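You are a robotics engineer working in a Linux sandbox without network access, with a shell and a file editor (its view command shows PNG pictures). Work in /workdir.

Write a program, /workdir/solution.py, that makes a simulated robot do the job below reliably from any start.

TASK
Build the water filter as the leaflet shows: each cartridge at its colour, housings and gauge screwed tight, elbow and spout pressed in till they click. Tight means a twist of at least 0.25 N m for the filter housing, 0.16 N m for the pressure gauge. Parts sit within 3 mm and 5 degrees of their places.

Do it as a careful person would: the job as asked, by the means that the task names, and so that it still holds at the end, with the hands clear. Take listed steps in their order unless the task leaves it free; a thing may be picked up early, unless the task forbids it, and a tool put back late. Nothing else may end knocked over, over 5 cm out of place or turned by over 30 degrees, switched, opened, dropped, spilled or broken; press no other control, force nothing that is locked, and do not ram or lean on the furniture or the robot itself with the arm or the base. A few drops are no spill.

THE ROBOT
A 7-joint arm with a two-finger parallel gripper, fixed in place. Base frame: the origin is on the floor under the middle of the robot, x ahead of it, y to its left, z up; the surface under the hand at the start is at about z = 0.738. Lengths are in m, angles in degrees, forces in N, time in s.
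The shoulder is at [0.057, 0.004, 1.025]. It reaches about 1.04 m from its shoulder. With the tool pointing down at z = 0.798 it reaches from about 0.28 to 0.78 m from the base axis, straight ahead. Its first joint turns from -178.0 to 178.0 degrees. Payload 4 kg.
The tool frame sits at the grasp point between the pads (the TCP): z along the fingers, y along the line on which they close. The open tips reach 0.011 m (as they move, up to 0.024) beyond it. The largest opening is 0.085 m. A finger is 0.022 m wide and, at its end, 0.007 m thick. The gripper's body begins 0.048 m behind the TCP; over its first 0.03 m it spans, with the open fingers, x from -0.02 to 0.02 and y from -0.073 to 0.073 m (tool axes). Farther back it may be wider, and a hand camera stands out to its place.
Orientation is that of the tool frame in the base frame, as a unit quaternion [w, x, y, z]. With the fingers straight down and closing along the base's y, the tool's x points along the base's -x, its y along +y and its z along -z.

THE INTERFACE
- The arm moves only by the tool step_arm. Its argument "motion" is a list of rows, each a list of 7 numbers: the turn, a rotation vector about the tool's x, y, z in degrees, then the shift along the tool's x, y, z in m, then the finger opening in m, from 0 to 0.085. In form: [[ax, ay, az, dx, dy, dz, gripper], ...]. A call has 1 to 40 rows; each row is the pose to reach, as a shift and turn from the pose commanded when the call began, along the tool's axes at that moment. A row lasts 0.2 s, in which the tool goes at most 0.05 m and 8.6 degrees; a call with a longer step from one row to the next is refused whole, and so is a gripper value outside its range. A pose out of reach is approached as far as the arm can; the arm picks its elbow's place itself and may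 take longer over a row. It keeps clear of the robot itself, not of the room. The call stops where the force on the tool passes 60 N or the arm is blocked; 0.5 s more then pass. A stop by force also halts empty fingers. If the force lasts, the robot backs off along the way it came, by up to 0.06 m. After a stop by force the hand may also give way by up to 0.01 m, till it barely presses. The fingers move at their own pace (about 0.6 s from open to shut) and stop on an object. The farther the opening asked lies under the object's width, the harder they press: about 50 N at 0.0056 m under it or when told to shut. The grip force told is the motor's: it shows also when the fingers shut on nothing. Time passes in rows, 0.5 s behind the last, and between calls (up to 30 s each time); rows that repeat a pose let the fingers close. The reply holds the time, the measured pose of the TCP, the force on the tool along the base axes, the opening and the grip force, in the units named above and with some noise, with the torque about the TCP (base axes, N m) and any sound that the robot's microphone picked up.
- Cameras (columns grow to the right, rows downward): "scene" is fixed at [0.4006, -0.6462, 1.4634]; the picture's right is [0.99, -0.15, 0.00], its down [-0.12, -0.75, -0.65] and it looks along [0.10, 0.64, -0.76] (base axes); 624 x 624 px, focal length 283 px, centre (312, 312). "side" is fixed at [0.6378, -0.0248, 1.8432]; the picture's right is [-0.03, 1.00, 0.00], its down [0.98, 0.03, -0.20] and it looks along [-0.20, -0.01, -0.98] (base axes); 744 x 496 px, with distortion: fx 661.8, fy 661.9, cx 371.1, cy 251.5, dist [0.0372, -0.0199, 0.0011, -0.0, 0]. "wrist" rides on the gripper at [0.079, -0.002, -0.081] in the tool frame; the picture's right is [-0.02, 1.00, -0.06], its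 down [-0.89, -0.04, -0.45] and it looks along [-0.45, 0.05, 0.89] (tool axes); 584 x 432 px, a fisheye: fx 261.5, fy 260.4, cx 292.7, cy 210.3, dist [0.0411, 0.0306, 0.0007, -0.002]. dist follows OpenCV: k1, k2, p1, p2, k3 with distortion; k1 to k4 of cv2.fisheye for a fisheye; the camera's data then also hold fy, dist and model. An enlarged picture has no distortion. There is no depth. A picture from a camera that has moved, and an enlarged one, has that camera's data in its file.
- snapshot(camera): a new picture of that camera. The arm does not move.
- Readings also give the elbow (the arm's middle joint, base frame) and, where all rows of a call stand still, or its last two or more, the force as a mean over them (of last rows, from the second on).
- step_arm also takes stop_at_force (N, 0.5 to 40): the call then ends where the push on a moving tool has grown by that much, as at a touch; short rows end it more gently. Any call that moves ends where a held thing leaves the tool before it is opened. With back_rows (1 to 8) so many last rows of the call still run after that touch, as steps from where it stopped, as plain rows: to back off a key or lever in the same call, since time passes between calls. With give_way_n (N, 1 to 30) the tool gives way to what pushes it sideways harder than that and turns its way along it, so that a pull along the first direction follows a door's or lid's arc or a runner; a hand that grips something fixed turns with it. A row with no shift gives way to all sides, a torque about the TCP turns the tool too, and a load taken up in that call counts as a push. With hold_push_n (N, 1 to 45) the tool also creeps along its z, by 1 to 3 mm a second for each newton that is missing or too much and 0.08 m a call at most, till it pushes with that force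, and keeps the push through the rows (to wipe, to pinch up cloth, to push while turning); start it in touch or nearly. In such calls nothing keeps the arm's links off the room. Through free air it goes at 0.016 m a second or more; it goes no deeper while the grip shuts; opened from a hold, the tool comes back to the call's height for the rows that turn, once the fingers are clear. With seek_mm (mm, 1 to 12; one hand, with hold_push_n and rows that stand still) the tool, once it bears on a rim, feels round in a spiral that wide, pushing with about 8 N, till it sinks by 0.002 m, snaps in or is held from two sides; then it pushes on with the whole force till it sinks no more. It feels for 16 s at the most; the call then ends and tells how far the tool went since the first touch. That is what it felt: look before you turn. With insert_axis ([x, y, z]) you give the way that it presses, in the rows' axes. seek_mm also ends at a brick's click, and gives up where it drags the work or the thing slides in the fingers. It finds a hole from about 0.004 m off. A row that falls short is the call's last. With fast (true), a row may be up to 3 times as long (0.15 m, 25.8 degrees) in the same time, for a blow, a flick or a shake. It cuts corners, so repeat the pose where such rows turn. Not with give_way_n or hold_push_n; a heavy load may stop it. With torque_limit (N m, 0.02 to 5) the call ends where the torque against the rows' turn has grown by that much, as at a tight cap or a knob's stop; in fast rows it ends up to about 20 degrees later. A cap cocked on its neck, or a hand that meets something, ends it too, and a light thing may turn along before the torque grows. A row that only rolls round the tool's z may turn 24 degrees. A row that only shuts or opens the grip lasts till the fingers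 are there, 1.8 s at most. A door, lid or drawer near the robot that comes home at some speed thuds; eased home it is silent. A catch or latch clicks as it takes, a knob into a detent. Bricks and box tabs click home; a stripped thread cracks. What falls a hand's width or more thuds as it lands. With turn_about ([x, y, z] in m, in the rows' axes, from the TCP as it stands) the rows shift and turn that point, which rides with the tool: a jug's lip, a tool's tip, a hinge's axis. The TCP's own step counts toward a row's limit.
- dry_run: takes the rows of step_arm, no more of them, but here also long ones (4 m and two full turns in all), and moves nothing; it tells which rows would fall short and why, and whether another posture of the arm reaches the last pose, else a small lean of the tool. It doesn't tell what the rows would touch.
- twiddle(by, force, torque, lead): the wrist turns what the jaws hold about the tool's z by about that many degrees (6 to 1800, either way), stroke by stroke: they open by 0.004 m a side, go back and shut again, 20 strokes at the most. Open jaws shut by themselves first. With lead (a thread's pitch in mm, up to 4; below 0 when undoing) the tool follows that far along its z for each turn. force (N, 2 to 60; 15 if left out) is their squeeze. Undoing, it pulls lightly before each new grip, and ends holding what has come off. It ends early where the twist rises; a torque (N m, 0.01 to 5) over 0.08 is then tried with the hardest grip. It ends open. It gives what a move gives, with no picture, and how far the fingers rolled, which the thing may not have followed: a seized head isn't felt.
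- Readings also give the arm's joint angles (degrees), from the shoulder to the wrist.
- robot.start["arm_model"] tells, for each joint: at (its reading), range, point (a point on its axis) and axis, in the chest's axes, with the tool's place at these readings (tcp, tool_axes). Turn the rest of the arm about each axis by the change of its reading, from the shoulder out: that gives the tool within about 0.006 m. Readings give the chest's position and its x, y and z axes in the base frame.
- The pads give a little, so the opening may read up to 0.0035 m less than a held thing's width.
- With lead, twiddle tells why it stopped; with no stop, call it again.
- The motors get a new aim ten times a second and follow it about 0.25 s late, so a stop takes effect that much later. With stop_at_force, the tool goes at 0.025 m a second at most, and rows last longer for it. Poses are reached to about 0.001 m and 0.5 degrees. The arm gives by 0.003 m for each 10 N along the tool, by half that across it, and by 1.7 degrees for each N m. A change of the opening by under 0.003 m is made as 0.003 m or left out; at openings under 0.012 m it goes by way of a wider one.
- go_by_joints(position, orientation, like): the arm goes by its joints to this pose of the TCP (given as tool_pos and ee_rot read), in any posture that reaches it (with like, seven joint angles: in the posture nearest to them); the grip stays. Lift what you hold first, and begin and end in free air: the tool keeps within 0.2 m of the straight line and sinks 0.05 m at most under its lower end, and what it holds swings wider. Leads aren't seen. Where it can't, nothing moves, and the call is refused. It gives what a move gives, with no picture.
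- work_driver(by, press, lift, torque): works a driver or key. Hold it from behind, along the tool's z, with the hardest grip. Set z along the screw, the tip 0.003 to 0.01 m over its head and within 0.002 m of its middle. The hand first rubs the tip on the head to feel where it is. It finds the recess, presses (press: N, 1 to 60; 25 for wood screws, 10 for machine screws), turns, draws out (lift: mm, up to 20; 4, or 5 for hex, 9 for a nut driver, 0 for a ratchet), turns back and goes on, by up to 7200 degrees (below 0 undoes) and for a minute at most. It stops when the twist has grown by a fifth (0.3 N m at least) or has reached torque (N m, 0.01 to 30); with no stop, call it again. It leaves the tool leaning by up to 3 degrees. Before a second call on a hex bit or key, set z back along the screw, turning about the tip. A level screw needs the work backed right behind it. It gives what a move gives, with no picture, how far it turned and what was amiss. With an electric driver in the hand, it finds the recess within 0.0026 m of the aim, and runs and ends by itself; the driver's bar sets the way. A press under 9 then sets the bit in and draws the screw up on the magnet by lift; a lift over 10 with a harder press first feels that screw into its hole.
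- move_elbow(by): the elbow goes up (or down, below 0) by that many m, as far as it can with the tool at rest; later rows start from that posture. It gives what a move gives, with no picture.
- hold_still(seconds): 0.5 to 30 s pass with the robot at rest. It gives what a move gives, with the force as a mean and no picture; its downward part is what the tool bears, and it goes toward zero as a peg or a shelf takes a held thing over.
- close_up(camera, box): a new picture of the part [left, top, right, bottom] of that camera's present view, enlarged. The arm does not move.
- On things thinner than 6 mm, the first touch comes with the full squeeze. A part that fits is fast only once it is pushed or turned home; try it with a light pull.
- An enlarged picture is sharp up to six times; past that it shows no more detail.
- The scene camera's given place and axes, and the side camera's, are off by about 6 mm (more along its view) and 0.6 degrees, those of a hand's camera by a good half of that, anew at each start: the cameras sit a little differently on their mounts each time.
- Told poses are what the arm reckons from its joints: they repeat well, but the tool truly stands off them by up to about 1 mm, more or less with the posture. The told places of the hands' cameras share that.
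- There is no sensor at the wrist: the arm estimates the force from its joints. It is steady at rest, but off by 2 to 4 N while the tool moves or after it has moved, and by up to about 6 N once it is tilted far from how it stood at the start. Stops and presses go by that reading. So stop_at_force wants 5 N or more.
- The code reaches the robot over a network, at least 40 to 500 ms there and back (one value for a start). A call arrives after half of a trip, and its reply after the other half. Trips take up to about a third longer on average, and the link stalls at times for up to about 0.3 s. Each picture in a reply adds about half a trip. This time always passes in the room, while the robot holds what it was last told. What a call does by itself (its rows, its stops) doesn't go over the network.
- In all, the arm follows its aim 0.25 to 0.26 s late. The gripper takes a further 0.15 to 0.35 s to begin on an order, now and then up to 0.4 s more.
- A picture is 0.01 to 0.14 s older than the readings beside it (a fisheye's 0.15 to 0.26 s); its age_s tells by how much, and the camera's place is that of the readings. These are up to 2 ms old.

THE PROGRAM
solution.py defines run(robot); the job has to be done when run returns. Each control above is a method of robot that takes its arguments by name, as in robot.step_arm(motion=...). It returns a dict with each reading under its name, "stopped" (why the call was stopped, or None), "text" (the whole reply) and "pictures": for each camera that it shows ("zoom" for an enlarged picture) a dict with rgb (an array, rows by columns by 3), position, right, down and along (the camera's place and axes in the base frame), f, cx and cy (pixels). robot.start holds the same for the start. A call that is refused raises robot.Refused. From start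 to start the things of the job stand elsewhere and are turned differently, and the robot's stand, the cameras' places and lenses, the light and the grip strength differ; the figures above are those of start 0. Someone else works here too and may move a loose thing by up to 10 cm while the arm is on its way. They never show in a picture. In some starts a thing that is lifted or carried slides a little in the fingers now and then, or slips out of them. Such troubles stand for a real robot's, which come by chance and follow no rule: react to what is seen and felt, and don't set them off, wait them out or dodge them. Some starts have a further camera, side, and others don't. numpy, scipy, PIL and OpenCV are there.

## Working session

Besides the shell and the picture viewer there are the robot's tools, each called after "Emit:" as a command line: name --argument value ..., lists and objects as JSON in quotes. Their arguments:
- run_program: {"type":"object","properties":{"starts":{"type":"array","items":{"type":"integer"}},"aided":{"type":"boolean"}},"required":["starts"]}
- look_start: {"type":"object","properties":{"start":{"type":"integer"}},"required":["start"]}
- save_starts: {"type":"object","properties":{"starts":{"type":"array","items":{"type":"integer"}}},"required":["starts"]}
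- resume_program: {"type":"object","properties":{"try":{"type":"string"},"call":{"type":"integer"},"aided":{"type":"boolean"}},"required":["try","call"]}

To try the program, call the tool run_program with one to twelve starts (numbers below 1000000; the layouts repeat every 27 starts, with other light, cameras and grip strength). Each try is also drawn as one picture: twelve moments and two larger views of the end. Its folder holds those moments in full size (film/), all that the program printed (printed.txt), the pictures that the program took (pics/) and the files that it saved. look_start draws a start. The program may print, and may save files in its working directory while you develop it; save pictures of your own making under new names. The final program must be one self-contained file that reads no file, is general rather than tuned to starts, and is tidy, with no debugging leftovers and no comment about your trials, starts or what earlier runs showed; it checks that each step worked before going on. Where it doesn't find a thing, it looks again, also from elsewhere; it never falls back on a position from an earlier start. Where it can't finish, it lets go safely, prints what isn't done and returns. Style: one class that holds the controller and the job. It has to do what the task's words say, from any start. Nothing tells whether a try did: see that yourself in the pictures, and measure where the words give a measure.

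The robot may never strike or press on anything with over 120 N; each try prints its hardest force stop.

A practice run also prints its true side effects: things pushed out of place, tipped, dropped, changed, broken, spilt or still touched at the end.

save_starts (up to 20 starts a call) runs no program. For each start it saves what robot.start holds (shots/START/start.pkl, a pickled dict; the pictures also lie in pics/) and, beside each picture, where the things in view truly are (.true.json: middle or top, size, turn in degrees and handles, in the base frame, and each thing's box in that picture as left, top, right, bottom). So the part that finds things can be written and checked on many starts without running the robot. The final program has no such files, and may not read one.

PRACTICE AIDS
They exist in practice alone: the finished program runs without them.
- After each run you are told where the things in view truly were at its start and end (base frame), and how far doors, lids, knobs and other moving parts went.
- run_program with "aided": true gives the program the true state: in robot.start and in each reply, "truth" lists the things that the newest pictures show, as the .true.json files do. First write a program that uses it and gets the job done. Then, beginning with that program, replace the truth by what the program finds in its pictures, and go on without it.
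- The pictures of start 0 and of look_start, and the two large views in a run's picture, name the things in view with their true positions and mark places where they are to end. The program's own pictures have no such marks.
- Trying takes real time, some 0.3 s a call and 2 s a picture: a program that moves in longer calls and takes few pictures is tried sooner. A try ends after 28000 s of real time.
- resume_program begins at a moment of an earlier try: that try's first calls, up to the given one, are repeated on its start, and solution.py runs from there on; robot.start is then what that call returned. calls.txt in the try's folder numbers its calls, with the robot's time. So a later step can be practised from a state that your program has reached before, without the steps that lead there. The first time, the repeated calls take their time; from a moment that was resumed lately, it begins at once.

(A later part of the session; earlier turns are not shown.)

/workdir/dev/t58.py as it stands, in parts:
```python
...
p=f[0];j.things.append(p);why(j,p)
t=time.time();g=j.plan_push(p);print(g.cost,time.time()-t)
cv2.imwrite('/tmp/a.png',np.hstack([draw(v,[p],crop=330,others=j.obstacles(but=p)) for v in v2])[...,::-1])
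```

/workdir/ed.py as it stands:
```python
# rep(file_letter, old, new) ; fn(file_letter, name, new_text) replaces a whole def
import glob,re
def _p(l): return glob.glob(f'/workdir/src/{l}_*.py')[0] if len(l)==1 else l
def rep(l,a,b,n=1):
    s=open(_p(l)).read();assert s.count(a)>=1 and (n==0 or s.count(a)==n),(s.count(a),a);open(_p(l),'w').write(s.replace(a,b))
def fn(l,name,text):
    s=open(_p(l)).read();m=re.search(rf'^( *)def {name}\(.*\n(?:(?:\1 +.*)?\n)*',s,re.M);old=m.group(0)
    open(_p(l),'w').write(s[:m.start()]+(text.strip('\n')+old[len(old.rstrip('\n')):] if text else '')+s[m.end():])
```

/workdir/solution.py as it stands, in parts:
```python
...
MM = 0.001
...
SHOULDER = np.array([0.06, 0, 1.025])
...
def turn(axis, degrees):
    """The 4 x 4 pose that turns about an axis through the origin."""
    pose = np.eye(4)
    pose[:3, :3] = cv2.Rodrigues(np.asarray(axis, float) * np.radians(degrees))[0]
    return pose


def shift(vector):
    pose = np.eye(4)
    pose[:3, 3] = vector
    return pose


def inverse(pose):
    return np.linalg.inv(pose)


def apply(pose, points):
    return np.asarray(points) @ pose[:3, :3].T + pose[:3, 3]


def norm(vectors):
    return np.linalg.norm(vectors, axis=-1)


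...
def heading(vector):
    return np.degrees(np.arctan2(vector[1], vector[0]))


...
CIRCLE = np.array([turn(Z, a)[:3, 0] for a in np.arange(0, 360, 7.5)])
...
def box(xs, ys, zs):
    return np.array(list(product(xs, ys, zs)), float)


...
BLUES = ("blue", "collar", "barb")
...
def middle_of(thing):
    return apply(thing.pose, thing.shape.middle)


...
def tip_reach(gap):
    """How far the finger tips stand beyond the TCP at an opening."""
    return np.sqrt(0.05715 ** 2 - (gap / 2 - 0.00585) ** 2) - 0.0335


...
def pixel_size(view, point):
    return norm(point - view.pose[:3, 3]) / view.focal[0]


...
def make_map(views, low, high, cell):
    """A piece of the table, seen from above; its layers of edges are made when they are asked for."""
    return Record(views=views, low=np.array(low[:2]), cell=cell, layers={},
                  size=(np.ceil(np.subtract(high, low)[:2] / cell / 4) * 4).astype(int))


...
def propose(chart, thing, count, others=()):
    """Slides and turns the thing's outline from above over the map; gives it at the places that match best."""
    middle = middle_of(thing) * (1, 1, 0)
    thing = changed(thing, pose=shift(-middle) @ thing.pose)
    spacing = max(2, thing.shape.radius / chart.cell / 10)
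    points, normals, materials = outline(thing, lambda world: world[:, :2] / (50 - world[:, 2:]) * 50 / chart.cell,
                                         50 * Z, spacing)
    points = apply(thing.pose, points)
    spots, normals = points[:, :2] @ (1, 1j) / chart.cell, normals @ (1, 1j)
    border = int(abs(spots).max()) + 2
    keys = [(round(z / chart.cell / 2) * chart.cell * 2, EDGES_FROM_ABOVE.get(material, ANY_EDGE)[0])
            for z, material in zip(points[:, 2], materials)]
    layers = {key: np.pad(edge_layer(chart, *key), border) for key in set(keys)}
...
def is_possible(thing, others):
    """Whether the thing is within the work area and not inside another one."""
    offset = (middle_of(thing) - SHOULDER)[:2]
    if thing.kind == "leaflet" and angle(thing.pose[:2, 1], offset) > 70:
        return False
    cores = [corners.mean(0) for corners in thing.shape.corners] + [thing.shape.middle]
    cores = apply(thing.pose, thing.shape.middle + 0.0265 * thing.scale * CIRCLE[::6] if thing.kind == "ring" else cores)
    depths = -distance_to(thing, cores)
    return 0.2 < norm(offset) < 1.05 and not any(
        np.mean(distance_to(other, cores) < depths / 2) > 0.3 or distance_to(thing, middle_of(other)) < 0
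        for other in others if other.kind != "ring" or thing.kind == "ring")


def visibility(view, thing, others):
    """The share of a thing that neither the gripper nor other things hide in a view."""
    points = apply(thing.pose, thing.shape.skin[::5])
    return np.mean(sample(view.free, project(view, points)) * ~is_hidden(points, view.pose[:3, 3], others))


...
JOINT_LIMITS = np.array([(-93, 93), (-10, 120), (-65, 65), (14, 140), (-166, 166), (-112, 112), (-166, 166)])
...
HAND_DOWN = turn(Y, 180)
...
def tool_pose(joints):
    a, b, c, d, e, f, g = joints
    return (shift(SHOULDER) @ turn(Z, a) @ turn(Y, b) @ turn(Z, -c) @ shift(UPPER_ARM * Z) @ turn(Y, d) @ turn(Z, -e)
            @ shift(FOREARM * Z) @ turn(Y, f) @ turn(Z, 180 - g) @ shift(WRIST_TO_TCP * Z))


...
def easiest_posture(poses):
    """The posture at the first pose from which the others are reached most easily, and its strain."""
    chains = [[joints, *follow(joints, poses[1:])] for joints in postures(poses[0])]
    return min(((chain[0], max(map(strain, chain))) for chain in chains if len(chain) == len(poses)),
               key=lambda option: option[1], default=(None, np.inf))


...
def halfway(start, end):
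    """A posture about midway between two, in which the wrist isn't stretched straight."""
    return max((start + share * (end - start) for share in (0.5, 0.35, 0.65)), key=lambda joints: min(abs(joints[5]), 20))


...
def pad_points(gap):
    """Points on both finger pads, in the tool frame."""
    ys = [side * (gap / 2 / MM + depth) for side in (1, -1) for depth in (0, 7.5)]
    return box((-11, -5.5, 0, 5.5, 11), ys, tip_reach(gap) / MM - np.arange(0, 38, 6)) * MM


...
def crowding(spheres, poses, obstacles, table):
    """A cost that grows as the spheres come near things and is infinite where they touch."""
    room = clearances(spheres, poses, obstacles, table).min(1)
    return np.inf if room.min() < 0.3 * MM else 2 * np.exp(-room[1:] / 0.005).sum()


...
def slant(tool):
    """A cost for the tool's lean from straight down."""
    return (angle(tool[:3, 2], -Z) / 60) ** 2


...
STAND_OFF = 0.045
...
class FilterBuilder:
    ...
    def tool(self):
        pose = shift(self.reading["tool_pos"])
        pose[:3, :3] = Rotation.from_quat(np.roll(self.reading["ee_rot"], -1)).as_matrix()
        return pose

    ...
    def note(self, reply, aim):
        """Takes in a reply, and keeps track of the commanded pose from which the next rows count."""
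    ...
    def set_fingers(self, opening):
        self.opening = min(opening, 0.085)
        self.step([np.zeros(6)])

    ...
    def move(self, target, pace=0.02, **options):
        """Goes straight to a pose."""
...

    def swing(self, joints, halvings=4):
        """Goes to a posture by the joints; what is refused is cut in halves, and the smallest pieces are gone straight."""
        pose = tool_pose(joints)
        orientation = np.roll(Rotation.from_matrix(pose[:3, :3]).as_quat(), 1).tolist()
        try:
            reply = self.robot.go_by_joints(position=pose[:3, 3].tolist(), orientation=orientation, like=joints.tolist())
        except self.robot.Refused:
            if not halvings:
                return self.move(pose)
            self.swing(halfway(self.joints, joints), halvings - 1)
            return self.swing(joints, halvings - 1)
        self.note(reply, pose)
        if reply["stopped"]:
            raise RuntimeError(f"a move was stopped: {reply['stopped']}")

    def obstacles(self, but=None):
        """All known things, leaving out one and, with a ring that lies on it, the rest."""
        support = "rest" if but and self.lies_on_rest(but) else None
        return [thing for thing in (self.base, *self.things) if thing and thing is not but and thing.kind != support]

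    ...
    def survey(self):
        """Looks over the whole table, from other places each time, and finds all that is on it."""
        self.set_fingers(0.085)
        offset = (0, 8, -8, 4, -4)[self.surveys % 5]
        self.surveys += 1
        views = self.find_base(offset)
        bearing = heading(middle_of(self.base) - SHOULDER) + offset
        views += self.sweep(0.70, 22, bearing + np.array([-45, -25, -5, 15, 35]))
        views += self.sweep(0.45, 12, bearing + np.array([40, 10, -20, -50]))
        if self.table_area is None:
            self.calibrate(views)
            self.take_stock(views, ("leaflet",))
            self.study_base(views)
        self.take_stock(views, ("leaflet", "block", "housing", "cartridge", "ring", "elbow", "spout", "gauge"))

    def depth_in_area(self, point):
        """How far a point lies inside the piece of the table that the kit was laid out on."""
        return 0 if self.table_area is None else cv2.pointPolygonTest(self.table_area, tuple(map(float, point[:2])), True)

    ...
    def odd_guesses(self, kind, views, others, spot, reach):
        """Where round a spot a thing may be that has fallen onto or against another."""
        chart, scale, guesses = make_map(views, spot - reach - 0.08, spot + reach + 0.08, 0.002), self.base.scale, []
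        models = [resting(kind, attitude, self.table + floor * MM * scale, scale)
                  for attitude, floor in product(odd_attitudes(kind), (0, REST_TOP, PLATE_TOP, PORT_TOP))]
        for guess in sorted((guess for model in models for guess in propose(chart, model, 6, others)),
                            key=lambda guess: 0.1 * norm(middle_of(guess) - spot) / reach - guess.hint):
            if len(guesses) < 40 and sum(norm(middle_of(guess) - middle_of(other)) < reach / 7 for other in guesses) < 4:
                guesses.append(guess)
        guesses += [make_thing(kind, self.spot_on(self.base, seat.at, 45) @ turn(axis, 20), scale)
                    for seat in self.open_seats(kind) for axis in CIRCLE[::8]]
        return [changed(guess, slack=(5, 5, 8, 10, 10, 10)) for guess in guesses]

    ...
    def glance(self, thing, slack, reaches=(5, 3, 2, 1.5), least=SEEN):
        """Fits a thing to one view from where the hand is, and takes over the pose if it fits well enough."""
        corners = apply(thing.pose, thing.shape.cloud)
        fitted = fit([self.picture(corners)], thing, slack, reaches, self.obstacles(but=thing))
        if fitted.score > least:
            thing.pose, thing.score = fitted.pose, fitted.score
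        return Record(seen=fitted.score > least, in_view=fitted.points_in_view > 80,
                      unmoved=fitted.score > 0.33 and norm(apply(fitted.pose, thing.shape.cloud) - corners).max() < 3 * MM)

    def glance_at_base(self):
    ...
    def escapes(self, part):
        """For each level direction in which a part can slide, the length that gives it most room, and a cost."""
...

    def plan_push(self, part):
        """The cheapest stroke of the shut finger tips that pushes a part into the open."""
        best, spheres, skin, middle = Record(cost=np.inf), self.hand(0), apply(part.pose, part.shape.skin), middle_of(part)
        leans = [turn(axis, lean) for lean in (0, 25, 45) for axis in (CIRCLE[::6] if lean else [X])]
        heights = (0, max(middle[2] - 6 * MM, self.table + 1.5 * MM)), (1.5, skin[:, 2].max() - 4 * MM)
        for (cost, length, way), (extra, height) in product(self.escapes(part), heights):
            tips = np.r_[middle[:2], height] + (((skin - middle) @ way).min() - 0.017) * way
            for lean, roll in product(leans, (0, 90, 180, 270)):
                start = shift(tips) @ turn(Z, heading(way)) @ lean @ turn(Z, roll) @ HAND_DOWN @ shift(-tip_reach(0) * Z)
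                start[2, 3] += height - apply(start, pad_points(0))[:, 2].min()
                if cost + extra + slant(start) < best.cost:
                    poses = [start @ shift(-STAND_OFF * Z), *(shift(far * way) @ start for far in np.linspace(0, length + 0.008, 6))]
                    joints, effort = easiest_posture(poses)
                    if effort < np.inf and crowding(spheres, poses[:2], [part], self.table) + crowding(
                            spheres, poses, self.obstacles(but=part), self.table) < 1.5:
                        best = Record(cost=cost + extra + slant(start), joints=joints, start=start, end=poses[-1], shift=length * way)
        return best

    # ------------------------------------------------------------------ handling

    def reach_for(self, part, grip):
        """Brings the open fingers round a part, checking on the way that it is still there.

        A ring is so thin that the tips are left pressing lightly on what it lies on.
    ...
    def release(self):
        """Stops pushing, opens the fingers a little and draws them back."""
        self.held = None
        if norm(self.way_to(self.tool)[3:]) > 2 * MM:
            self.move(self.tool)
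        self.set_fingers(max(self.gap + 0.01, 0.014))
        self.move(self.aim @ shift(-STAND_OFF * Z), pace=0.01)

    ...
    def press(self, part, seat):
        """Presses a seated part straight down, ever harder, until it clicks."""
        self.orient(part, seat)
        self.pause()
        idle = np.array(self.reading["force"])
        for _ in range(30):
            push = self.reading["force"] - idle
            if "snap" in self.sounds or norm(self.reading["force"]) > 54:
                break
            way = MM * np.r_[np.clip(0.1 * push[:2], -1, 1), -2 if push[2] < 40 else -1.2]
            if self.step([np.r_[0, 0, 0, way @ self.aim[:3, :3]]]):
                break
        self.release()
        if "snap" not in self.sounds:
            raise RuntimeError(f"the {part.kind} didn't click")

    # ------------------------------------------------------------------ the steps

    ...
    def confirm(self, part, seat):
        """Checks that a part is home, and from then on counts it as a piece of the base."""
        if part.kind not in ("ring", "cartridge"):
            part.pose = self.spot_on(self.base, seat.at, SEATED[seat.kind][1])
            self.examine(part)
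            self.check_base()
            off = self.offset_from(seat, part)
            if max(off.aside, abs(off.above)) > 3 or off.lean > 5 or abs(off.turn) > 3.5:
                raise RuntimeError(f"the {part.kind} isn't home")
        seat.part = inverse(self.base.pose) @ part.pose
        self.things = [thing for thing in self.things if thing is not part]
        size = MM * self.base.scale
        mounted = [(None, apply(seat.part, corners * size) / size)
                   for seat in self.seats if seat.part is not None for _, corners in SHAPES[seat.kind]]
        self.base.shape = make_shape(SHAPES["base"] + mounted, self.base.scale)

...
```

```bash
cd /workdir; ./mk; awk 'length>120{print FILENAME": "FNR": "length": "$0}' src/*.py; python -m pyflakes solution.py 2>&1 | head
```

```text
src/a_shapes.py: 119: 124:                 ("blue", np.vstack([box((-19.5, 19.5), (-5.6, 5.6), (114, 128)), box((-17.5, 17.5), (-4.6, 4.6), [130])]))],
src/b_vision.py: 93: 124:             hidden |= (leaves > 3 * MM).any(1) | blue & np.isfinite(leaves[:, np.isin(thing.shape.materials, BLUES)]).any(1)
src/b_vision.py: 145: 122:     sigma = np.r_[np.multiply(slack[:3], MM), slack[3:], calibrate * np.array([0.04, 4 * MM, 4 * MM, 9 * MM, .4, .4, .4])]
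src/b_vision.py: 158: 121:         pairs = [(view, match_edges(changed(view, pose=view.pose @ mount), moved, reach * MM, others)) for view in views]
src/b_vision.py: 171: 125:         trust = np.concatenate([m.strength / max(1.0, 0.6 * MM / m.size) ** 2 * min(1, 30 / len(m.points)) for m in matches])
src/b_vision.py: 178: 122:             change = -np.linalg.solve(slopes.T @ (slopes * weights[:, None]) + eye, slopes.T @ (weights * errors) + state)
src/b_vision.py: 193: 125:         xs, ys = np.meshgrid(*[low + (np.arange(0, size, 4) + 1.5) * chart.cell for low, size in zip(chart.low, chart.size)])
src/b_vision.py: 255: 121:     cores = apply(thing.pose, thing.shape.middle + 0.0265 * thing.scale * CIRCLE[::6] if thing.kind == "ring" else cores)
src/b_vision.py: 270: 125:     return sorted(views, key=lambda view: -visibility(view, thing, others) ** 2 / pixel_size(view, middle_of(thing)))[:count]
src/c_plan.py: 66: 122:     return [joints for joints in np.array(found) if np.all((JOINT_LIMITS[:, 0] < joints) & (joints < JOINT_LIMITS[:, 1]))]
src/c_plan.py: 103: 122:     return max((start + share * (end - start) for share in (0.5, 0.35, 0.65)), key=lambda joints: min(abs(joints[5]), 20))
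src/c_plan.py: 128: 124:     """The legs of the shortest chain of postures that are all clear, or None; legs are only tested when they are wanted."""
src/c_plan.py: 162: 122:     fingers = [(front * x, side * y, z, 8) for x, line in links for y, z in line for front in (1, -1) for side in (1, -1)]
src/d_job.py: 117: 123:         """Goes to a posture by the joints; what is refused is cut in halves, and the smallest pieces are gone straight."""
src/d_job.py: 121: 121:             reply = self.robot.go_by_joints(position=pose[:3, 3].tolist(), orientation=orientation, like=joints.tolist())
src/d_job.py: 196: 124:         sight = turn(Z, heading(target - SHOULDER)) @ turn(turn(Z, bearing)[:3, 1], -lean) @ turn(Z, 180 + roll) @ HAND_DOWN
src/d_job.py: 294: 122:         return 0 if self.table_area is None else cv2.pointPolygonTest(self.table_area, tuple(map(float, point[:2])), True)
src/d_job.py: 360: 121:             if len(guesses) < 40 and sum(norm(middle_of(guess) - middle_of(other)) < reach / 7 for other in guesses) < 4:
src/d_job.py: 410: 123:                       unmoved=fitted.score > 0.33 and norm(apply(fitted.pose, thing.shape.cloud) - corners).max() < 3 * MM)
src/d_job.py: 464: 123:         spots = np.array([(x, y, self.table + 0.015) for x in np.arange(0.2, 0.8, 0.02) for y in np.arange(-0.6, 0.8, 0.02)
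src/d_job.py: 562: 121:         """The grip from above that turns a seated part farthest toward one of the given turns (degrees, upward axis)."""
src/d_job.py: 602: 123:         best, spheres, skin, middle = Record(cost=np.inf), self.hand(0), apply(part.pose, part.shape.skin), middle_of(part)
src/d_job.py: 608: 121:                 start = shift(tips) @ turn(Z, heading(way)) @ lean @ turn(Z, roll) @ HAND_DOWN @ shift(-tip_reach(0) * Z)
src/d_job.py: 611: 133:                     poses = [start @ shift(-STAND_OFF * Z), *(shift(far * way) @ start for far in np.linspace(0, length + 0.008, 6))]
src/d_job.py: 615: 134:                         best = Record(cost=cost + extra + slant(start), joints=joints, start=start, end=poses[-1], shift=length * way)
src/d_job.py: 791: 121:             rolled, height = (heading((inverse(start) @ self.tool)[:, 0]) + 10) % 360 - 10, self.tool[2, 3] - start[2, 3]
python3.13: No module named pyflakes
```

```bash
cd /workdir && cat > /tmp/e.py <<'EOF'
from ed import *
rep('a','''np.vstack([box((-19.5, 19.5), (-5.6, 5.6), (114, 128)), box((-17.5, 17.5), (-4.6, 4.6), [130])]))],''',
'''np.vstack([box((-19.5, 19.5), (-5.6, 5.6), (114, 128)),
                                    box((-17.5, 17.5), (-4.6, 4.6), (130,))]))],''')
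rep('b','''            hidden |= (leaves > 3 * MM).any(1) | blue & np.isfinite(leaves[:, np.isin(thing.shape.materials, BLUES)]).any(1)
''','''            hidden |= (leaves > 3 * MM).any(1)
            hidden |= blue & np.isfinite(leaves[:, np.isin(thing.shape.materials, BLUES)]).any(1)
''')
rep('b','''    sigma = np.r_[np.multiply(slack[:3], MM), slack[3:], calibrate * np.array([0.04, 4 * MM, 4 * MM, 9 * MM, .4, .4, .4])]
''','''    scale_and_seat = calibrate * np.array([0.04, 4 * MM, 4 * MM, 9 * MM, 0.4, 0.4, 0.4])
    sigma = np.r_[np.multiply(slack[:3], MM), slack[3:], scale_and_seat]
''')
rep('b','''moved, reach * MM, others)) for view in views]''','''moved, reach * MM, others))
                 for view in views]''')
rep('b','''min(1, 30 / len(m.points)) for m in matches])''','''min(1, 30 / len(m.points))
                                for m in matches])''')
rep('b','''            change = -np.linalg.solve(slopes.T @ (slopes * weights[:, None]) + eye, slopes.T @ (weights * errors) + state)
''','''            change = -np.linalg.solve((slopes.T * weights) @ slopes + eye, (slopes.T * weights) @ errors + state)
''')
rep('b','''* chart.cell for low, size in zip(chart.low, chart.size)])''','''* chart.cell
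                               for low, size in zip(chart.low, chart.size)])''')
rep('b','''    cores = [corners.mean(0) for corners in thing.shape.corners] + [thing.shape.middle]
    cores = apply(thing.pose, thing.shape.middle + 0.0265 * thing.scale * CIRCLE[::6] if thing.kind == "ring" else cores)
''','''    if thing.kind == "ring":
        cores = apply(thing.pose, thing.shape.middle + 0.0265 * thing.scale * CIRCLE[::6])
    else:
        cores = apply(thing.pose, [corners.mean(0) for corners in thing.shape.corners] + [thing.shape.middle])
''')
rep('b','''    return sorted(views, key=lambda view: -visibility(view, thing, others) ** 2 / pixel_size(view, middle_of(thing)))[:count]
''','''    middle = middle_of(thing)
    return sorted(views, key=lambda view: -visibility(view, thing, others) ** 2 / pixel_size(view, middle))[:count]
''')
rep('c','''    return [joints for joints in np.array(found) if np.all((JOINT_LIMITS[:, 0] < joints) & (joints < JOINT_LIMITS[:, 1]))]
''','''    lowest, highest = JOINT_LIMITS.T
    return [joints for joints in np.array(found) if np.all((lowest < joints) & (joints < highest))]
''')
rep('c','''    return max((start + share * (end - start) for share in (0.5, 0.35, 0.65)), key=lambda joints: min(abs(joints[5]), 20))
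''','''    options = [start + share * (end - start) for share in (0.5, 0.35, 0.65)]
    return max(options, key=lambda joints: min(abs(joints[5]), 20))
''')
rep('c','or None; legs are only tested when they are wanted."""','or None; a leg is tested only when wanted."""')
rep('c','''for x, line in links for y, z in line for front in (1, -1) for side in (1, -1)]''','''for x, line in links for y, z in line
               for front in (1, -1) for side in (1, -1)]''')
fn('d','swing','''
    def swing(self, joints, halvings=4):
        """Goes to a posture by the joints; a refused way is cut in halves, and its smallest pieces go straight."""
        pose = tool_pose(joints)
        position, orientation = pose[:3, 3].tolist(), np.roll(Rotation.from_matrix(pose[:3, :3]).as_quat(), 1).tolist()
        try:
            self.note(self.robot.go_by_joints(position=position, orientation=orientation, like=joints.tolist()), pose)
        except self.robot.Refused:
            if halvings:
                self.swing(halfway(self.joints, joints), halvings - 1)
                self.swing(joints, halvings - 1)
            else:
                self.move(pose)
        if self.reading["stopped"]:
            raise RuntimeError(f"a move was stopped: {self.reading['stopped']}")
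''')
rep('d','''        sight = turn(Z, heading(target - SHOULDER)) @ turn(turn(Z, bearing)[:3, 1], -lean) @ turn(Z, 180 + roll) @ HAND_DOWN
        return shift(target) @ sight @ shift''','''        sight = turn(Z, heading(target - SHOULDER)) @ turn(turn(Z, bearing)[:3, 1], -lean) @ turn(Z, 180 + roll)
        return shift(target) @ sight @ HAND_DOWN @ shift''')
rep('d','''        return 0 if self.table_area is None else cv2.pointPolygonTest(self.table_area, tuple(map(float, point[:2])), True)
''','''        if self.table_area is None:
            return 0
        return cv2.pointPolygonTest(self.table_area, tuple(map(float, point[:2])), True)
''')
rep('d','''        chart, scale, guesses = make_map(views, spot - reach - 0.08, spot + reach + 0.08, 0.002), self.base.scale, []
''','''        chart = make_map(views, spot - reach - 0.08, spot + reach + 0.08, 0.002 if reach < 0.25 else 0.003)
        scale, guesses = self.base.scale, []
''')
rep('d','''            if len(guesses) < 40 and sum(norm(middle_of(guess) - middle_of(other)) < reach / 7 for other in guesses) < 4:
''','''            neighbours = sum(norm(middle_of(guess) - middle_of(other)) < reach / 7 for other in guesses)
            if len(guesses) < 40 and neighbours < 4:
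''')
rep('d','''        return Record(seen=fitted.score > least, in_view=fitted.points_in_view > 80,
                      unmoved=fitted.score > 0.33 and norm(apply(fitted.pose, thing.shape.cloud) - corners).max() < 3 * MM)
''','''        drift = norm(apply(fitted.pose, thing.shape.cloud) - corners).max()
        return Record(seen=fitted.score > least, in_view=fitted.points_in_view > 80,
                      unmoved=fitted.score > 0.33 and drift < 3 * MM)
''')
rep('d','''        spots = np.array([(x, y, self.table + 0.015) for x in np.arange(0.2, 0.8, 0.02) for y in np.arange(-0.6, 0.8, 0.02)
                          if self.depth_in_area((x, y)) > 0.04])
''','''        grid = box(np.arange(0.2, 0.8, 0.02), np.arange(-0.6, 0.8, 0.02), [self.table + 0.015])
        spots = np.array([spot for spot in grid if self.depth_in_area(spot) > 0.04])
''')
rep('d','''toward one of the given turns (degrees, upward axis)."""''','''toward one of the turns (degrees, upward axis)."""''')
fn('d','plan_push','''
    def plan_push(self, part):
        """The cheapest stroke of the shut finger tips that pushes a part into the open."""
        best, spheres, others = Record(cost=np.inf), self.hand(0), self.obstacles(but=part)
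        skin, middle = apply(part.pose, part.shape.skin), middle_of(part)
        leans = [turn(axis, lean) for lean in (0, 25, 45) for axis in (CIRCLE[::6] if lean else [X])]
        hands = [lean @ turn(Z, roll) @ HAND_DOWN @ shift(-tip_reach(0) * Z)
                 for lean in leans for roll in (0, 90, 180, 270)]
        heights = (0, max(middle[2] - 6 * MM, self.table + 1.5 * MM)), (1.5, skin[:, 2].max() - 4 * MM)
        for (cost, length, way), (extra, height), hand in product(self.escapes(part), heights, hands):
            tips = np.r_[middle[:2], height] + (((skin - middle) @ way).min() - 0.017) * way
            start = shift(tips) @ turn(Z, heading(way)) @ hand
            start[2, 3] += height - apply(start, pad_points(0))[:, 2].min()
            cost += extra + slant(start)
            if cost < best.cost:
                stroke = [shift(far * way) @ start for far in np.linspace(0, length + 0.008, 6)]
                poses = [start @ shift(-STAND_OFF * Z), *stroke]
                joints, effort = easiest_posture(poses)
                if effort < np.inf and (crowding(spheres, poses[:2], [part], self.table)
                                        + crowding(spheres, poses, others, self.table)) < 1.5:
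                    best = Record(cost=cost, joints=joints, start=start, end=poses[-1], shift=length * way)
        return best
''')
EOF
PYTHONPATH=. python /tmp/e.py; ./mk; awk 'length>120{print FILENAME": "FNR": "length": "$0}' src/*.py
cat > /tmp/lint.py <<'EOF'
import ast,re,builtins,symtable
src=open('/workdir/solution.py').read();tree=ast.parse(src)
names=[n.name for n in ast.walk(tree) if isinstance(n,(ast.FunctionDef,ast.ClassDef))]+[t.id for n in tree.body if isinstance(n,ast.Assign) for x in n.targets for t in ast.walk(x) if isinstance(t,ast.Name)]+[a.asname or a.name for n in tree.body if isinstance(n,(ast.Import,ast.ImportFrom)) for a in n.names]
print('unused',[n for n in names if len(re.findall(rf'\b{n}\b',src))<2])
top=symtable.symtable(src,'s','exec');G={s.get_name() for s in top.get_symbols() if s.is_assigned() or s.is_imported()}
def walk(t):
    for s in t.get_symbols():
        if s.is_global() and s.get_name() not in G and not hasattr(builtins,s.get_name()): print('undefined',t.get_name(),s.get_name())
    for c in t.get_children(): walk(c)
walk(top)
for f in ast.walk(tree):
    if isinstance(f,ast.FunctionDef):
        st={n.id for n in ast.walk(f) if isinstance(n,ast.Name) and isinstance(n.ctx,ast.Store)}|{a.arg for a in f.args.args};ld={n.id for n in ast.walk(f) if isinstance(n,ast.Name) and isinstance(n.ctx,ast.Load)}
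        if st-ld-{'_','self'}: print('unused local',f.name,st-ld)
A=set(re.findall(r'self\.(\w+)',src));print('attrs',[a for a in A if not re.search(rf'def {a}\(|self\.{a} =',src)])
EOF
python /tmp/lint.py; ./py dev/t58.py; cat ev
```

```text
src/d_job.py: 800: 121:             rolled, height = (heading((inverse(start) @ self.tool)[:, 0]) + 10) % 360 - 10, self.tool[2, 3] - start[2, 3]
unused ['run', '__init__']
attrs []
ring 0.47/0.58 [491.5973 384.9459 755.6326] 56
ring 0.47/0.83 [491.8369 385.3234 754.841 ] 56
ring at [491 385 754] r 0.58 tilt 56 axis rel 26 low -1.4 [('base', -5)]
   0 24 reach 0 ok 0 []
   1 30 reach 0 ok 0 []
   2 20 reach 0 ok 0 []
-4.449999999996353 9.453987836837769
#!/bin/bash
# ev STARTS : only the notable events
for s in "$@"; do echo "#### $s"; ./lg $s | grep -v ' plan \|== next\| stock \|calibrate\|CONFIRM.*True\| twist \| colour \|ODD ring' | awk '/#[0-9]+ (refit|load|exam)/{split($0,a,"sc "); if (a[2]+0>=0.55) next} {print}' | sed 's/  */ /g; s/f mount_next mount_next//; s/RuntimeError: //; s/go_by_joints it found no way there; nothing moved//' | cut -c1-220; done
```

```bash
cd /workdir && ls runs/027_start51/ ; sed -n '1,3p;400,404p' runs/027_start51/calls.txt | cut -c1-300; cat runs/027_start51/printed.txt | cut -c1-300; ls dev *.py; df -h /workdir | tail -1; du -sh runs
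```

```text
calls.txt
dev.pkl
film
film.png
log.txt
pics
printed.txt
solution.py
1 1.3 s step_arm
2 10.2 s go_by_joints
3 11.0 s step_arm
400 720.5 s close_up
401 725.3 s go_by_joints
402 726.4 s hold_still
403 726.5 s close_up
404 728.9 s step_arm
The filter is built.
data.py
dv.py
ed.py
mont.py
ov.py
show.py
solution.py
tr.py

dev:
cal1.pkl
cal10.pkl
cal13.pkl
cal15.pkl
cal16.pkl
cal17.pkl
cal18.pkl
cal2.pkl
cal20.pkl
cal22.pkl
cal23.pkl
cal24.pkl
cal3.pkl
cal4.pkl
cal5.pkl
cal7.pkl
cal8.pkl
cal9.pkl
common0.py
e1.py
e10.py
e11.py
e12.py
e13.py
e14.py
e15.py
e16.py
e17.py
e18.py
e2.py
e3.py
e4.py
e5.py
e6.py
e7.py
e8.py
e9.py
fall_test.py
gauge_test.py
he0.npy
inserts.py
kin.py
m1.py
m2.py
m3.py
plan_test.py
push_test.py
refusals.py
stock_test.py
t58.py
tail.py
tight.py
v0.py
wd.py
world1.pkl
world10.pkl
world13.pkl
world15.pkl
world16.pkl
world17.pkl
world18.pkl
world2.pkl
world20.pkl
world22.pkl
world23.pkl
world24.pkl
world3.pkl
world4.pkl
world5.pkl
world7.pkl
world8.pkl
world9.pkl
/dev/vda        252G  7.3G   74G   9% /
5.5G	runs
```

```bash
cd /workdir && grep -h "CONFIRM \(elbow\|spout\)" runs/02[678]*/log.txt | sed "s/.*CONFIRM \(.\).*'turn': \([-0-9.]*\)}.*/\1\2/" | tr '\n' ' '; cat > /tmp/e.py <<'EOF'
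from ed import *
rep('d','''            rolled, height = (heading((inverse(start) @ self.tool)[:, 0]) + 10) % 360 - 10, self.tool[2, 3] - start[2, 3]
            self.set_fingers(grip.width + 0.008)
            if stopped and loaded - self.reading["torque"][2] > enough:
                self.release()
''','''            rolled = (heading((inverse(start) @ self.tool)[:, 0]) + 10) % 360 - 10
            height = self.tool[2, 3] - start[2, 3]
            self.set_fingers(grip.width + 0.008)
            twist = loaded - self.reading["torque"][2]
            if stopped and twist > enough:
                print(f"The {part.kind} is tight at {twist:.2f} N m.")
                self.release()
''')
rep('d','''            raise RuntimeError(f"the {part.kind} didn't click")
''','''            raise RuntimeError(f"the {part.kind} didn't click")
        print(f"The {part.kind} clicked.")
''')
rep('d','or off.lean > 5 or abs(off.turn) > 3.5:','or max(off.lean, abs(off.turn)) > 5:')
EOF
PYTHONPATH=. python /tmp/e.py; ./mk; awk 'length>120' solution.py; python /tmp/lint.py; tail -5 solution.py; cp -r src /tmp/src_030
```

```text
e-0.1 s0.4 e0.3 s-0.1 e-0.4 s-0.4 e-0.6 s-0.5 e0.5 s-0.3 e1.3 s-0.9 e-0.6 s-0.5 e0.3 s-0.9 e-0.5 s0.1 e-0.1 s-1.4 e1.4 s-0.3 e1.0 s-0.2 e-2.1 s-1.2 e0.0 s0.9 e0.8 s0.9 e-0.3 s-0.2 e-0.9 s0.3 e-1.0 s-0.8 e-0.5 s2.0 e1.2 s0.3 e0.3 s-0.3 unused ['run', '__init__']
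attrs []
        print(f"Not done: {', '.join(missing)}" if missing else "The filter is built.")


def run(robot):
    FilterBuilder(robot).build()
```

Emit:
run_program --starts '[1000,1001,1002,1003,1004,1005]'

```text
start 1000: the program ran to its end; ended at 1703 s after 839 calls; force stops 0; side effects: none; picture: runs/030_start1000/film.png
truly, at the start (base frame, m): filter base middle [0.535, 0.103, 0.77], turned 28.0 degrees; sealing ring middle [0.339, 0.303, 0.758], turned 102.0 degrees; white cartridge middle [0.478, 0.562, 0.792], turned -19.0 degrees; sealing ring middle [0.431, 0.322, 0.758], turned 101.0 degrees; black cartridge middle [0.385, 0.474, 0.792], turned -91.0 degrees; sealing ring middle [0.528, 0.34, 0.758], turned 102.0 degrees; orange cartridge middle [0.393, 0.414, 0.792], turned 167.0 degrees; filter housing middle [0.375, -0.147, 0.768], turned -166.0 degrees; filter housing middle [0.509, -0.099, 0.768], turned -111.0 degrees; filter housing middle [0.675, -0.095, 0.768], turned 160.0 degrees; pressure gauge middle [0.562, -0.361, 0.76], turned -114.0 degrees; inlet elbow middle [0.482, -0.261, 0.747], turned -113.0 degrees; swan-neck spout middle [0.682, -0.305, 0.83], turned -12.0 degrees; seal rest middle [0.431, 0.322, 0.748], turned -79.0 degrees
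truly, at the end (base frame, m): filter base middle [0.535, 0.104, 0.77], turned 28.0 degrees; sealing ring middle [0.61, 0.184, 0.777], turned 80.0 degrees; white cartridge middle [0.427, 0.087, 0.827], turned -61.0 degrees; sealing ring middle [0.518, 0.135, 0.777], turned 80.0 degrees; black cartridge middle [0.519, 0.136, 0.827], turned -150.0 degrees; orange cartridge middle [0.61, 0.185, 0.827], turned 127.0 degrees; filter housing middle [0.427, 0.087, 0.847], turned 42.0 degrees; filter housing middle [0.61, 0.185, 0.847], turned 29.0 degrees; filter housing middle [0.518, 0.136, 0.847], turned -153.0 degrees; pressure gauge middle [0.512, 0.038, 0.802], turned 46.0 degrees; inlet elbow middle [0.429, -0.006, 0.801], turned 28.0 degrees; swan-neck spout middle [0.687, 0.101, 0.859], turned 28.0 degrees
The housing is tight at 0.72 N m.
The housing is tight at 1.08 N m.
Setback: the housing has moved
The housing is tight at 0.96 N m.
The gauge is tight at 1.10 N m.
The elbow clicked.
The spout clicked.
The filter is built.

start 1001: the program ran to its end; ended at 1356 s after 758 calls; force stops 0; side effects: none; picture: runs/030_start1001/film.png
truly, at the start (base frame, m): filter base middle [0.499, 0.12, 0.77], turned -8.0 degrees; sealing ring middle [0.433, 0.255, 0.76], turned 107.0 degrees; white cartridge middle [0.667, 0.394, 0.79], turned 97.0 degrees; sealing ring middle [0.506, 0.285, 0.76], turned 109.0 degrees; black cartridge middle [0.435, 0.439, 0.79], turned -152.0 degrees; sealing ring middle [0.592, 0.321, 0.76], turned 107.0 degrees; orange cartridge middle [0.737, 0.375, 0.79], turned 38.0 degrees; filter housing middle [0.376, -0.043, 0.768], turned -69.0 degrees; filter housing middle [0.505, -0.07, 0.768], turned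 118.0 degrees; filter housing middle [0.681, -0.097, 0.768], turned -57.0 degrees; pressure gauge middle [0.463, -0.219, 0.76], turned -8.0 degrees; inlet elbow middle [0.341, -0.188, 0.748], turned 106.0 degrees; swan-neck spout middle [0.537, -0.326, 0.825], turned -13.0 degrees; fitting block middle [0.464, -0.279, 0.754], turned -103.0 degrees
truly, at the end (base frame, m): filter base middle [0.498, 0.119, 0.77], turned -8.0 degrees; sealing ring middle [0.598, 0.139, 0.776], turned 93.0 degrees; white cartridge middle [0.407, 0.166, 0.822], turned -51.0 degrees; sealing ring middle [0.503, 0.152, 0.776], turned 103.0 degrees; black cartridge middle [0.504, 0.153, 0.822], turned -172.0 degrees; sealing ring middle [0.407, 0.166, 0.776], turned 103.0 degrees; orange cartridge middle [0.599, 0.14, 0.822], turned -137.0 degrees; filter housing middle [0.408, 0.166, 0.841], turned 22.0 degrees; filter housing middle [0.503, 0.153, 0.841], turned -172.0 degrees; filter housing middle [0.598, 0.139, 0.841], turned -172.0 degrees; pressure gauge middle [0.445, 0.083, 0.799], turned -78.0 degrees; inlet elbow middle [0.359, 0.095, 0.798], turned -9.0 degrees; swan-neck spout middle [0.611, 0.035, 0.852], turned -9.0 degrees
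The housing is tight at 0.77 N m.
The housing is tight at 0.84 N m.
The housing is tight at 0.82 N m.
The gauge is tight at 0.79 N m.
The elbow clicked.
The spout clicked.
The filter is built.

start 1002: the program ran to its end; ended at 1507 s after 787 calls; force stops 0; side effects: none; picture: runs/030_start1002/film.png
truly, at the start (base frame, m): filter base middle [0.487, 0.219, 0.768], turned 140.0 degrees; sealing ring middle [0.357, 0.471, 0.754], turned -89.0 degrees; white cartridge middle [0.47, 0.585, 0.79], turned -81.0 degrees; sealing ring middle [0.447, 0.472, 0.754], turned 117.0 degrees; black cartridge middle [0.641, 0.568, 0.79], turned -19.0 degrees; sealing ring middle [0.531, 0.479, 0.754], turned 86.0 degrees; orange cartridge middle [0.36, 0.577, 0.79], turned 178.0 degrees; filter housing middle [0.491, -0.008, 0.766], turned 112.0 degrees; filter housing middle [0.647, 0.017, 0.766], turned 89.0 degrees; filter housing middle [0.899, 0.051, 0.766], turned 24.0 degrees; pressure gauge middle [0.598, -0.202, 0.757], turned -173.0 degrees; inlet elbow middle [0.53, -0.222, 0.744], turned 69.0 degrees; swan-neck spout middle [0.689, -0.158, 0.83], turned 6.0 degrees; seal rest middle [0.445, 0.473, 0.744], turned -88.0 degrees
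truly, at the end (base frame, m): filter base middle [0.487, 0.218, 0.768], turned 141.0 degrees; sealing ring middle [0.546, 0.122, 0.775], turned -131.0 degrees; white cartridge middle [0.546, 0.122, 0.827], turned -119.0 degrees; sealing ring middle [0.463, 0.189, 0.775], turned 97.0 degrees; black cartridge middle [0.463, 0.189, 0.827], turned 159.0 degrees; sealing ring middle [0.381, 0.256, 0.775], turned 94.0 degrees; orange cartridge middle [0.38, 0.257, 0.827], turned 152.0 degrees; filter housing middle [0.546, 0.122, 0.847], turned 58.0 degrees; filter housing middle [0.463, 0.189, 0.847], turned 74.0 degrees; filter housing middle [0.38, 0.257, 0.847], turned -89.0 degrees; pressure gauge middle [0.559, 0.222, 0.8], turned -140.0 degrees; inlet elbow middle [0.633, 0.161, 0.799], turned 141.0 degrees; swan-neck spout middle [0.429, 0.364, 0.859], turned 141.0 degrees
The housing is tight at 1.52 N m.
The housing is tight at 1.24 N m.
The housing is tight at 1.03 N m.
The gauge is tight at 0.69 N m.
The elbow clicked.
The spout clicked.
The filter is built.

start 1003: the program ran to its end; ended at 1291 s after 736 calls; force stops 0; side effects: none; picture: runs/030_start1003/film.png
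truly, at the start (base frame, m): filter base middle [0.492, 0.217, 0.761], turned -67.0 degrees; sealing ring middle [0.401, 0.517, 0.75], turned 70.0 degrees; white cartridge middle [0.363, 0.609, 0.781], turned 87.0 degrees; sealing ring middle [0.493, 0.479, 0.75], turned -134.0 degrees; black cartridge middle [0.59, 0.594, 0.781], turned 144.0 degrees; sealing ring middle [0.58, 0.448, 0.75], turned -131.0 degrees; orange cartridge middle [0.505, 0.565, 0.781], turned -44.0 degrees; filter housing middle [0.368, 0.093, 0.759], turned 84.0 degrees; filter housing middle [0.513, -0.028, 0.759], turned -14.0 degrees; filter housing middle [0.703, 0.07, 0.759], turned -19.0 degrees; pressure gauge middle [0.532, -0.114, 0.75], turned 26.0 degrees; inlet elbow middle [0.439, -0.075, 0.738], turned 59.0 degrees; swan-neck spout middle [0.627, -0.22, 0.819], turned -7.0 degrees; fitting block middle [0.545, -0.179, 0.744], turned -97.0 degrees
truly, at the end (base frame, m): filter base middle [0.49, 0.217, 0.761], turned -66.0 degrees; sealing ring middle [0.482, 0.323, 0.767], turned 25.0 degrees; white cartridge middle [0.482, 0.324, 0.816], turned 64.0 degrees; sealing ring middle [0.523, 0.23, 0.767], turned -148.0 degrees; black cartridge middle [0.523, 0.231, 0.816], turned 120.0 degrees; sealing ring middle [0.564, 0.138, 0.767], turned -157.0 degrees; orange cartridge middle [0.563, 0.139, 0.816], turned -93.0 degrees; filter housing middle [0.523, 0.231, 0.836], turned -9.0 degrees; filter housing middle [0.482, 0.324, 0.836], turned 18.0 degrees; filter housing middle [0.564, 0.138, 0.836], turned 96.0 degrees; pressure gauge middle [0.428, 0.245, 0.791], turned -49.0 degrees; inlet elbow middle [0.391, 0.328, 0.79], turned -66.0 degrees; swan-neck spout middle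 [0.477, 0.069, 0.847], turned -66.0 degrees
The housing is tight at 0.76 N m.
The housing is tight at 0.68 N m.
The housing is tight at 0.72 N m.
The gauge is tight at 0.60 N m.
The elbow clicked.
The spout clicked.
The filter is built.

start 1004: the program ran to its end; ended at 1266 s after 742 calls; force stops 0; side effects: none; picture: runs/030_start1004/film.png
truly, at the start (base frame, m): filter base middle [0.623, 0.098, 0.77], turned 70.0 degrees; sealing ring middle [0.496, 0.394, 0.757], turned -107.0 degrees; white cartridge middle [0.803, 0.399, 0.791], turned -53.0 degrees; sealing ring middle [0.583, 0.374, 0.757], turned -82.0 degrees; black cartridge middle [0.467, 0.508, 0.791], turned 152.0 degrees; sealing ring middle [0.668, 0.354, 0.757], turned 66.0 degrees; orange cartridge middle [0.56, 0.48, 0.791], turned 64.0 degrees; filter housing middle [0.376, -0.074, 0.768], turned 39.0 degrees; filter housing middle [0.506, -0.126, 0.768], turned -11.0 degrees; filter housing middle [0.628, -0.148, 0.807], turned -29.0 degrees; pressure gauge middle [0.448, -0.298, 0.759], turned 96.0 degrees; inlet elbow middle [0.336, -0.122, 0.746], turned -27.0 degrees; swan-neck spout middle [0.621, -0.258, 0.829], turned -5.0 degrees; seal rest middle [0.582, 0.375, 0.747], turned -104.0 degrees
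truly, at the end (base frame, m): filter base middle [0.62, 0.099, 0.77], turned 71.0 degrees; sealing ring middle [0.553, 0.013, 0.776], turned -130.0 degrees; white cartridge middle [0.552, 0.014, 0.826], turned 7.0 degrees; sealing ring middle [0.587, 0.11, 0.776], turned -94.0 degrees; black cartridge middle [0.587, 0.111, 0.826], turned 111.0 degrees; sealing ring middle [0.621, 0.208, 0.776], turned 31.0 degrees; orange cartridge middle [0.621, 0.207, 0.826], turned 39.0 degrees; filter housing middle [0.621, 0.208, 0.846], turned 7.0 degrees; filter housing middle [0.552, 0.014, 0.846], turned 101.0 degrees; filter housing middle [0.587, 0.111, 0.846], turned -118.0 degrees; pressure gauge middle [0.647, 0.035, 0.801], turned -62.0 degrees; inlet elbow middle [0.617, -0.052, 0.8], turned 71.0 degrees; swan-neck spout middle [0.733, 0.199, 0.857], turned 71.0 degrees
The housing is tight at 1.11 N m.
The housing is tight at 1.02 N m.
The housing is tight at 0.61 N m.
The gauge is tight at 0.86 N m.
The elbow clicked.
The spout clicked.
The filter is built.

start 1005: the program ran to its end; ended at 1443 s after 787 calls; force stops 0; side effects: none; picture: runs/030_start1005/film.png
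truly, at the start (base frame, m): filter base middle [0.635, 0.146, 0.773], turned 116.0 degrees; sealing ring middle [0.507, 0.395, 0.761], turned 68.0 degrees; white cartridge middle [0.542, 0.46, 0.794], turned 46.0 degrees; sealing ring middle [0.598, 0.39, 0.761], turned -93.0 degrees; black cartridge middle [0.621, -0.086, 0.794], turned 43.0 degrees; sealing ring middle [0.689, 0.379, 0.761], turned -69.0 degrees; orange cartridge middle [0.398, 0.422, 0.794], turned -164.0 degrees; filter housing middle [0.498, -0.08, 0.771], turned 155.0 degrees; filter housing middle [0.682, 0.478, 0.81], turned -58.0 degrees; filter housing middle [0.767, -0.069, 0.771], turned 65.0 degrees; pressure gauge middle [0.697, -0.284, 0.763], turned 13.0 degrees; inlet elbow middle [0.564, -0.239, 0.75], turned -76.0 degrees; swan-neck spout middle [0.706, -0.194, 0.833], turned 10.0 degrees; seal rest middle [0.601, 0.388, 0.751], turned -95.0 degrees
truly, at the end (base frame, m): filter base middle [0.634, 0.146, 0.773], turned 116.0 degrees; sealing ring middle [0.601, 0.129, 0.78], turned 46.0 degrees; white cartridge middle [0.647, 0.036, 0.83], turned -2.0 degrees; sealing ring middle [0.647, 0.036, 0.78], turned -125.0 degrees; black cartridge middle [0.602, 0.13, 0.83], turned 57.0 degrees; sealing ring middle [0.556, 0.223, 0.78], turned -2.0 degrees; orange cartridge middle [0.556, 0.223, 0.83], turned 177.0 degrees; filter housing middle [0.648, 0.036, 0.85], turned -164.0 degrees; filter housing middle [0.602, 0.13, 0.85], turned 2.0 degrees; filter housing middle [0.556, 0.223, 0.85], turned 123.0 degrees; pressure gauge middle [0.7, 0.12, 0.804], turned -175.0 degrees; inlet elbow middle [0.741, 0.037, 0.803], turned 117.0 degrees; swan-neck spout middle [0.642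, 0.298, 0.861], turned 116.0 degrees
The housing is tight at 0.64 N m.
The housing is tight at 1.01 N m.
The housing is tight at 0.70 N m.
The gauge is tight at 0.44 N m.
The elbow clicked.
The spout clicked.
The filter is built.
```

```bash
cd /workdir; cat dev/tight.py; grep -h -o "HEARD.*" runs/*/log.txt | sed 's/STOP.*//; s/[0-9.]* s//g' | sort | uniq -c | sort -rn | head
```

```text
import glob,re,sys
for f in sorted(glob.glob(f'runs/{sys.argv[1]}*/log.txt')):
    L=open(f).read().splitlines();out=[];seq=[];kind=None;pend=False
    for i,l in enumerate(L):
        if '== next' in l: kind=l.split()[-1][0]
        if 'torque_limit' in l and 'STOP' in l:
            seq=[]
            for m in L[i+1:i+13]:
                seq.append(float(re.search(r'Tz (\S+)',m).group(1)))
                if '[0.0 0.0 1.5' not in m: break
            out.append(f"{kind}{len(seq)-1}:{seq[-2]-seq[-1]:.2f}({seq[-1]:.1f})");pend=True
        if pend and ' base sc' in l:
            m=re.findall(r'\[(.*?)\]',l);out[-1]+=f"r{float(m[1].split()[2]):.0f}" if 'refit' in l else 'F';pend=False
    print(f[14:16],*out)
     71 HEARDnap  
     31 HEARD thud  
      6 HEARD thud 
      3 HEARD thud, thud  
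      2 HEARD thud, thud, thud  
```

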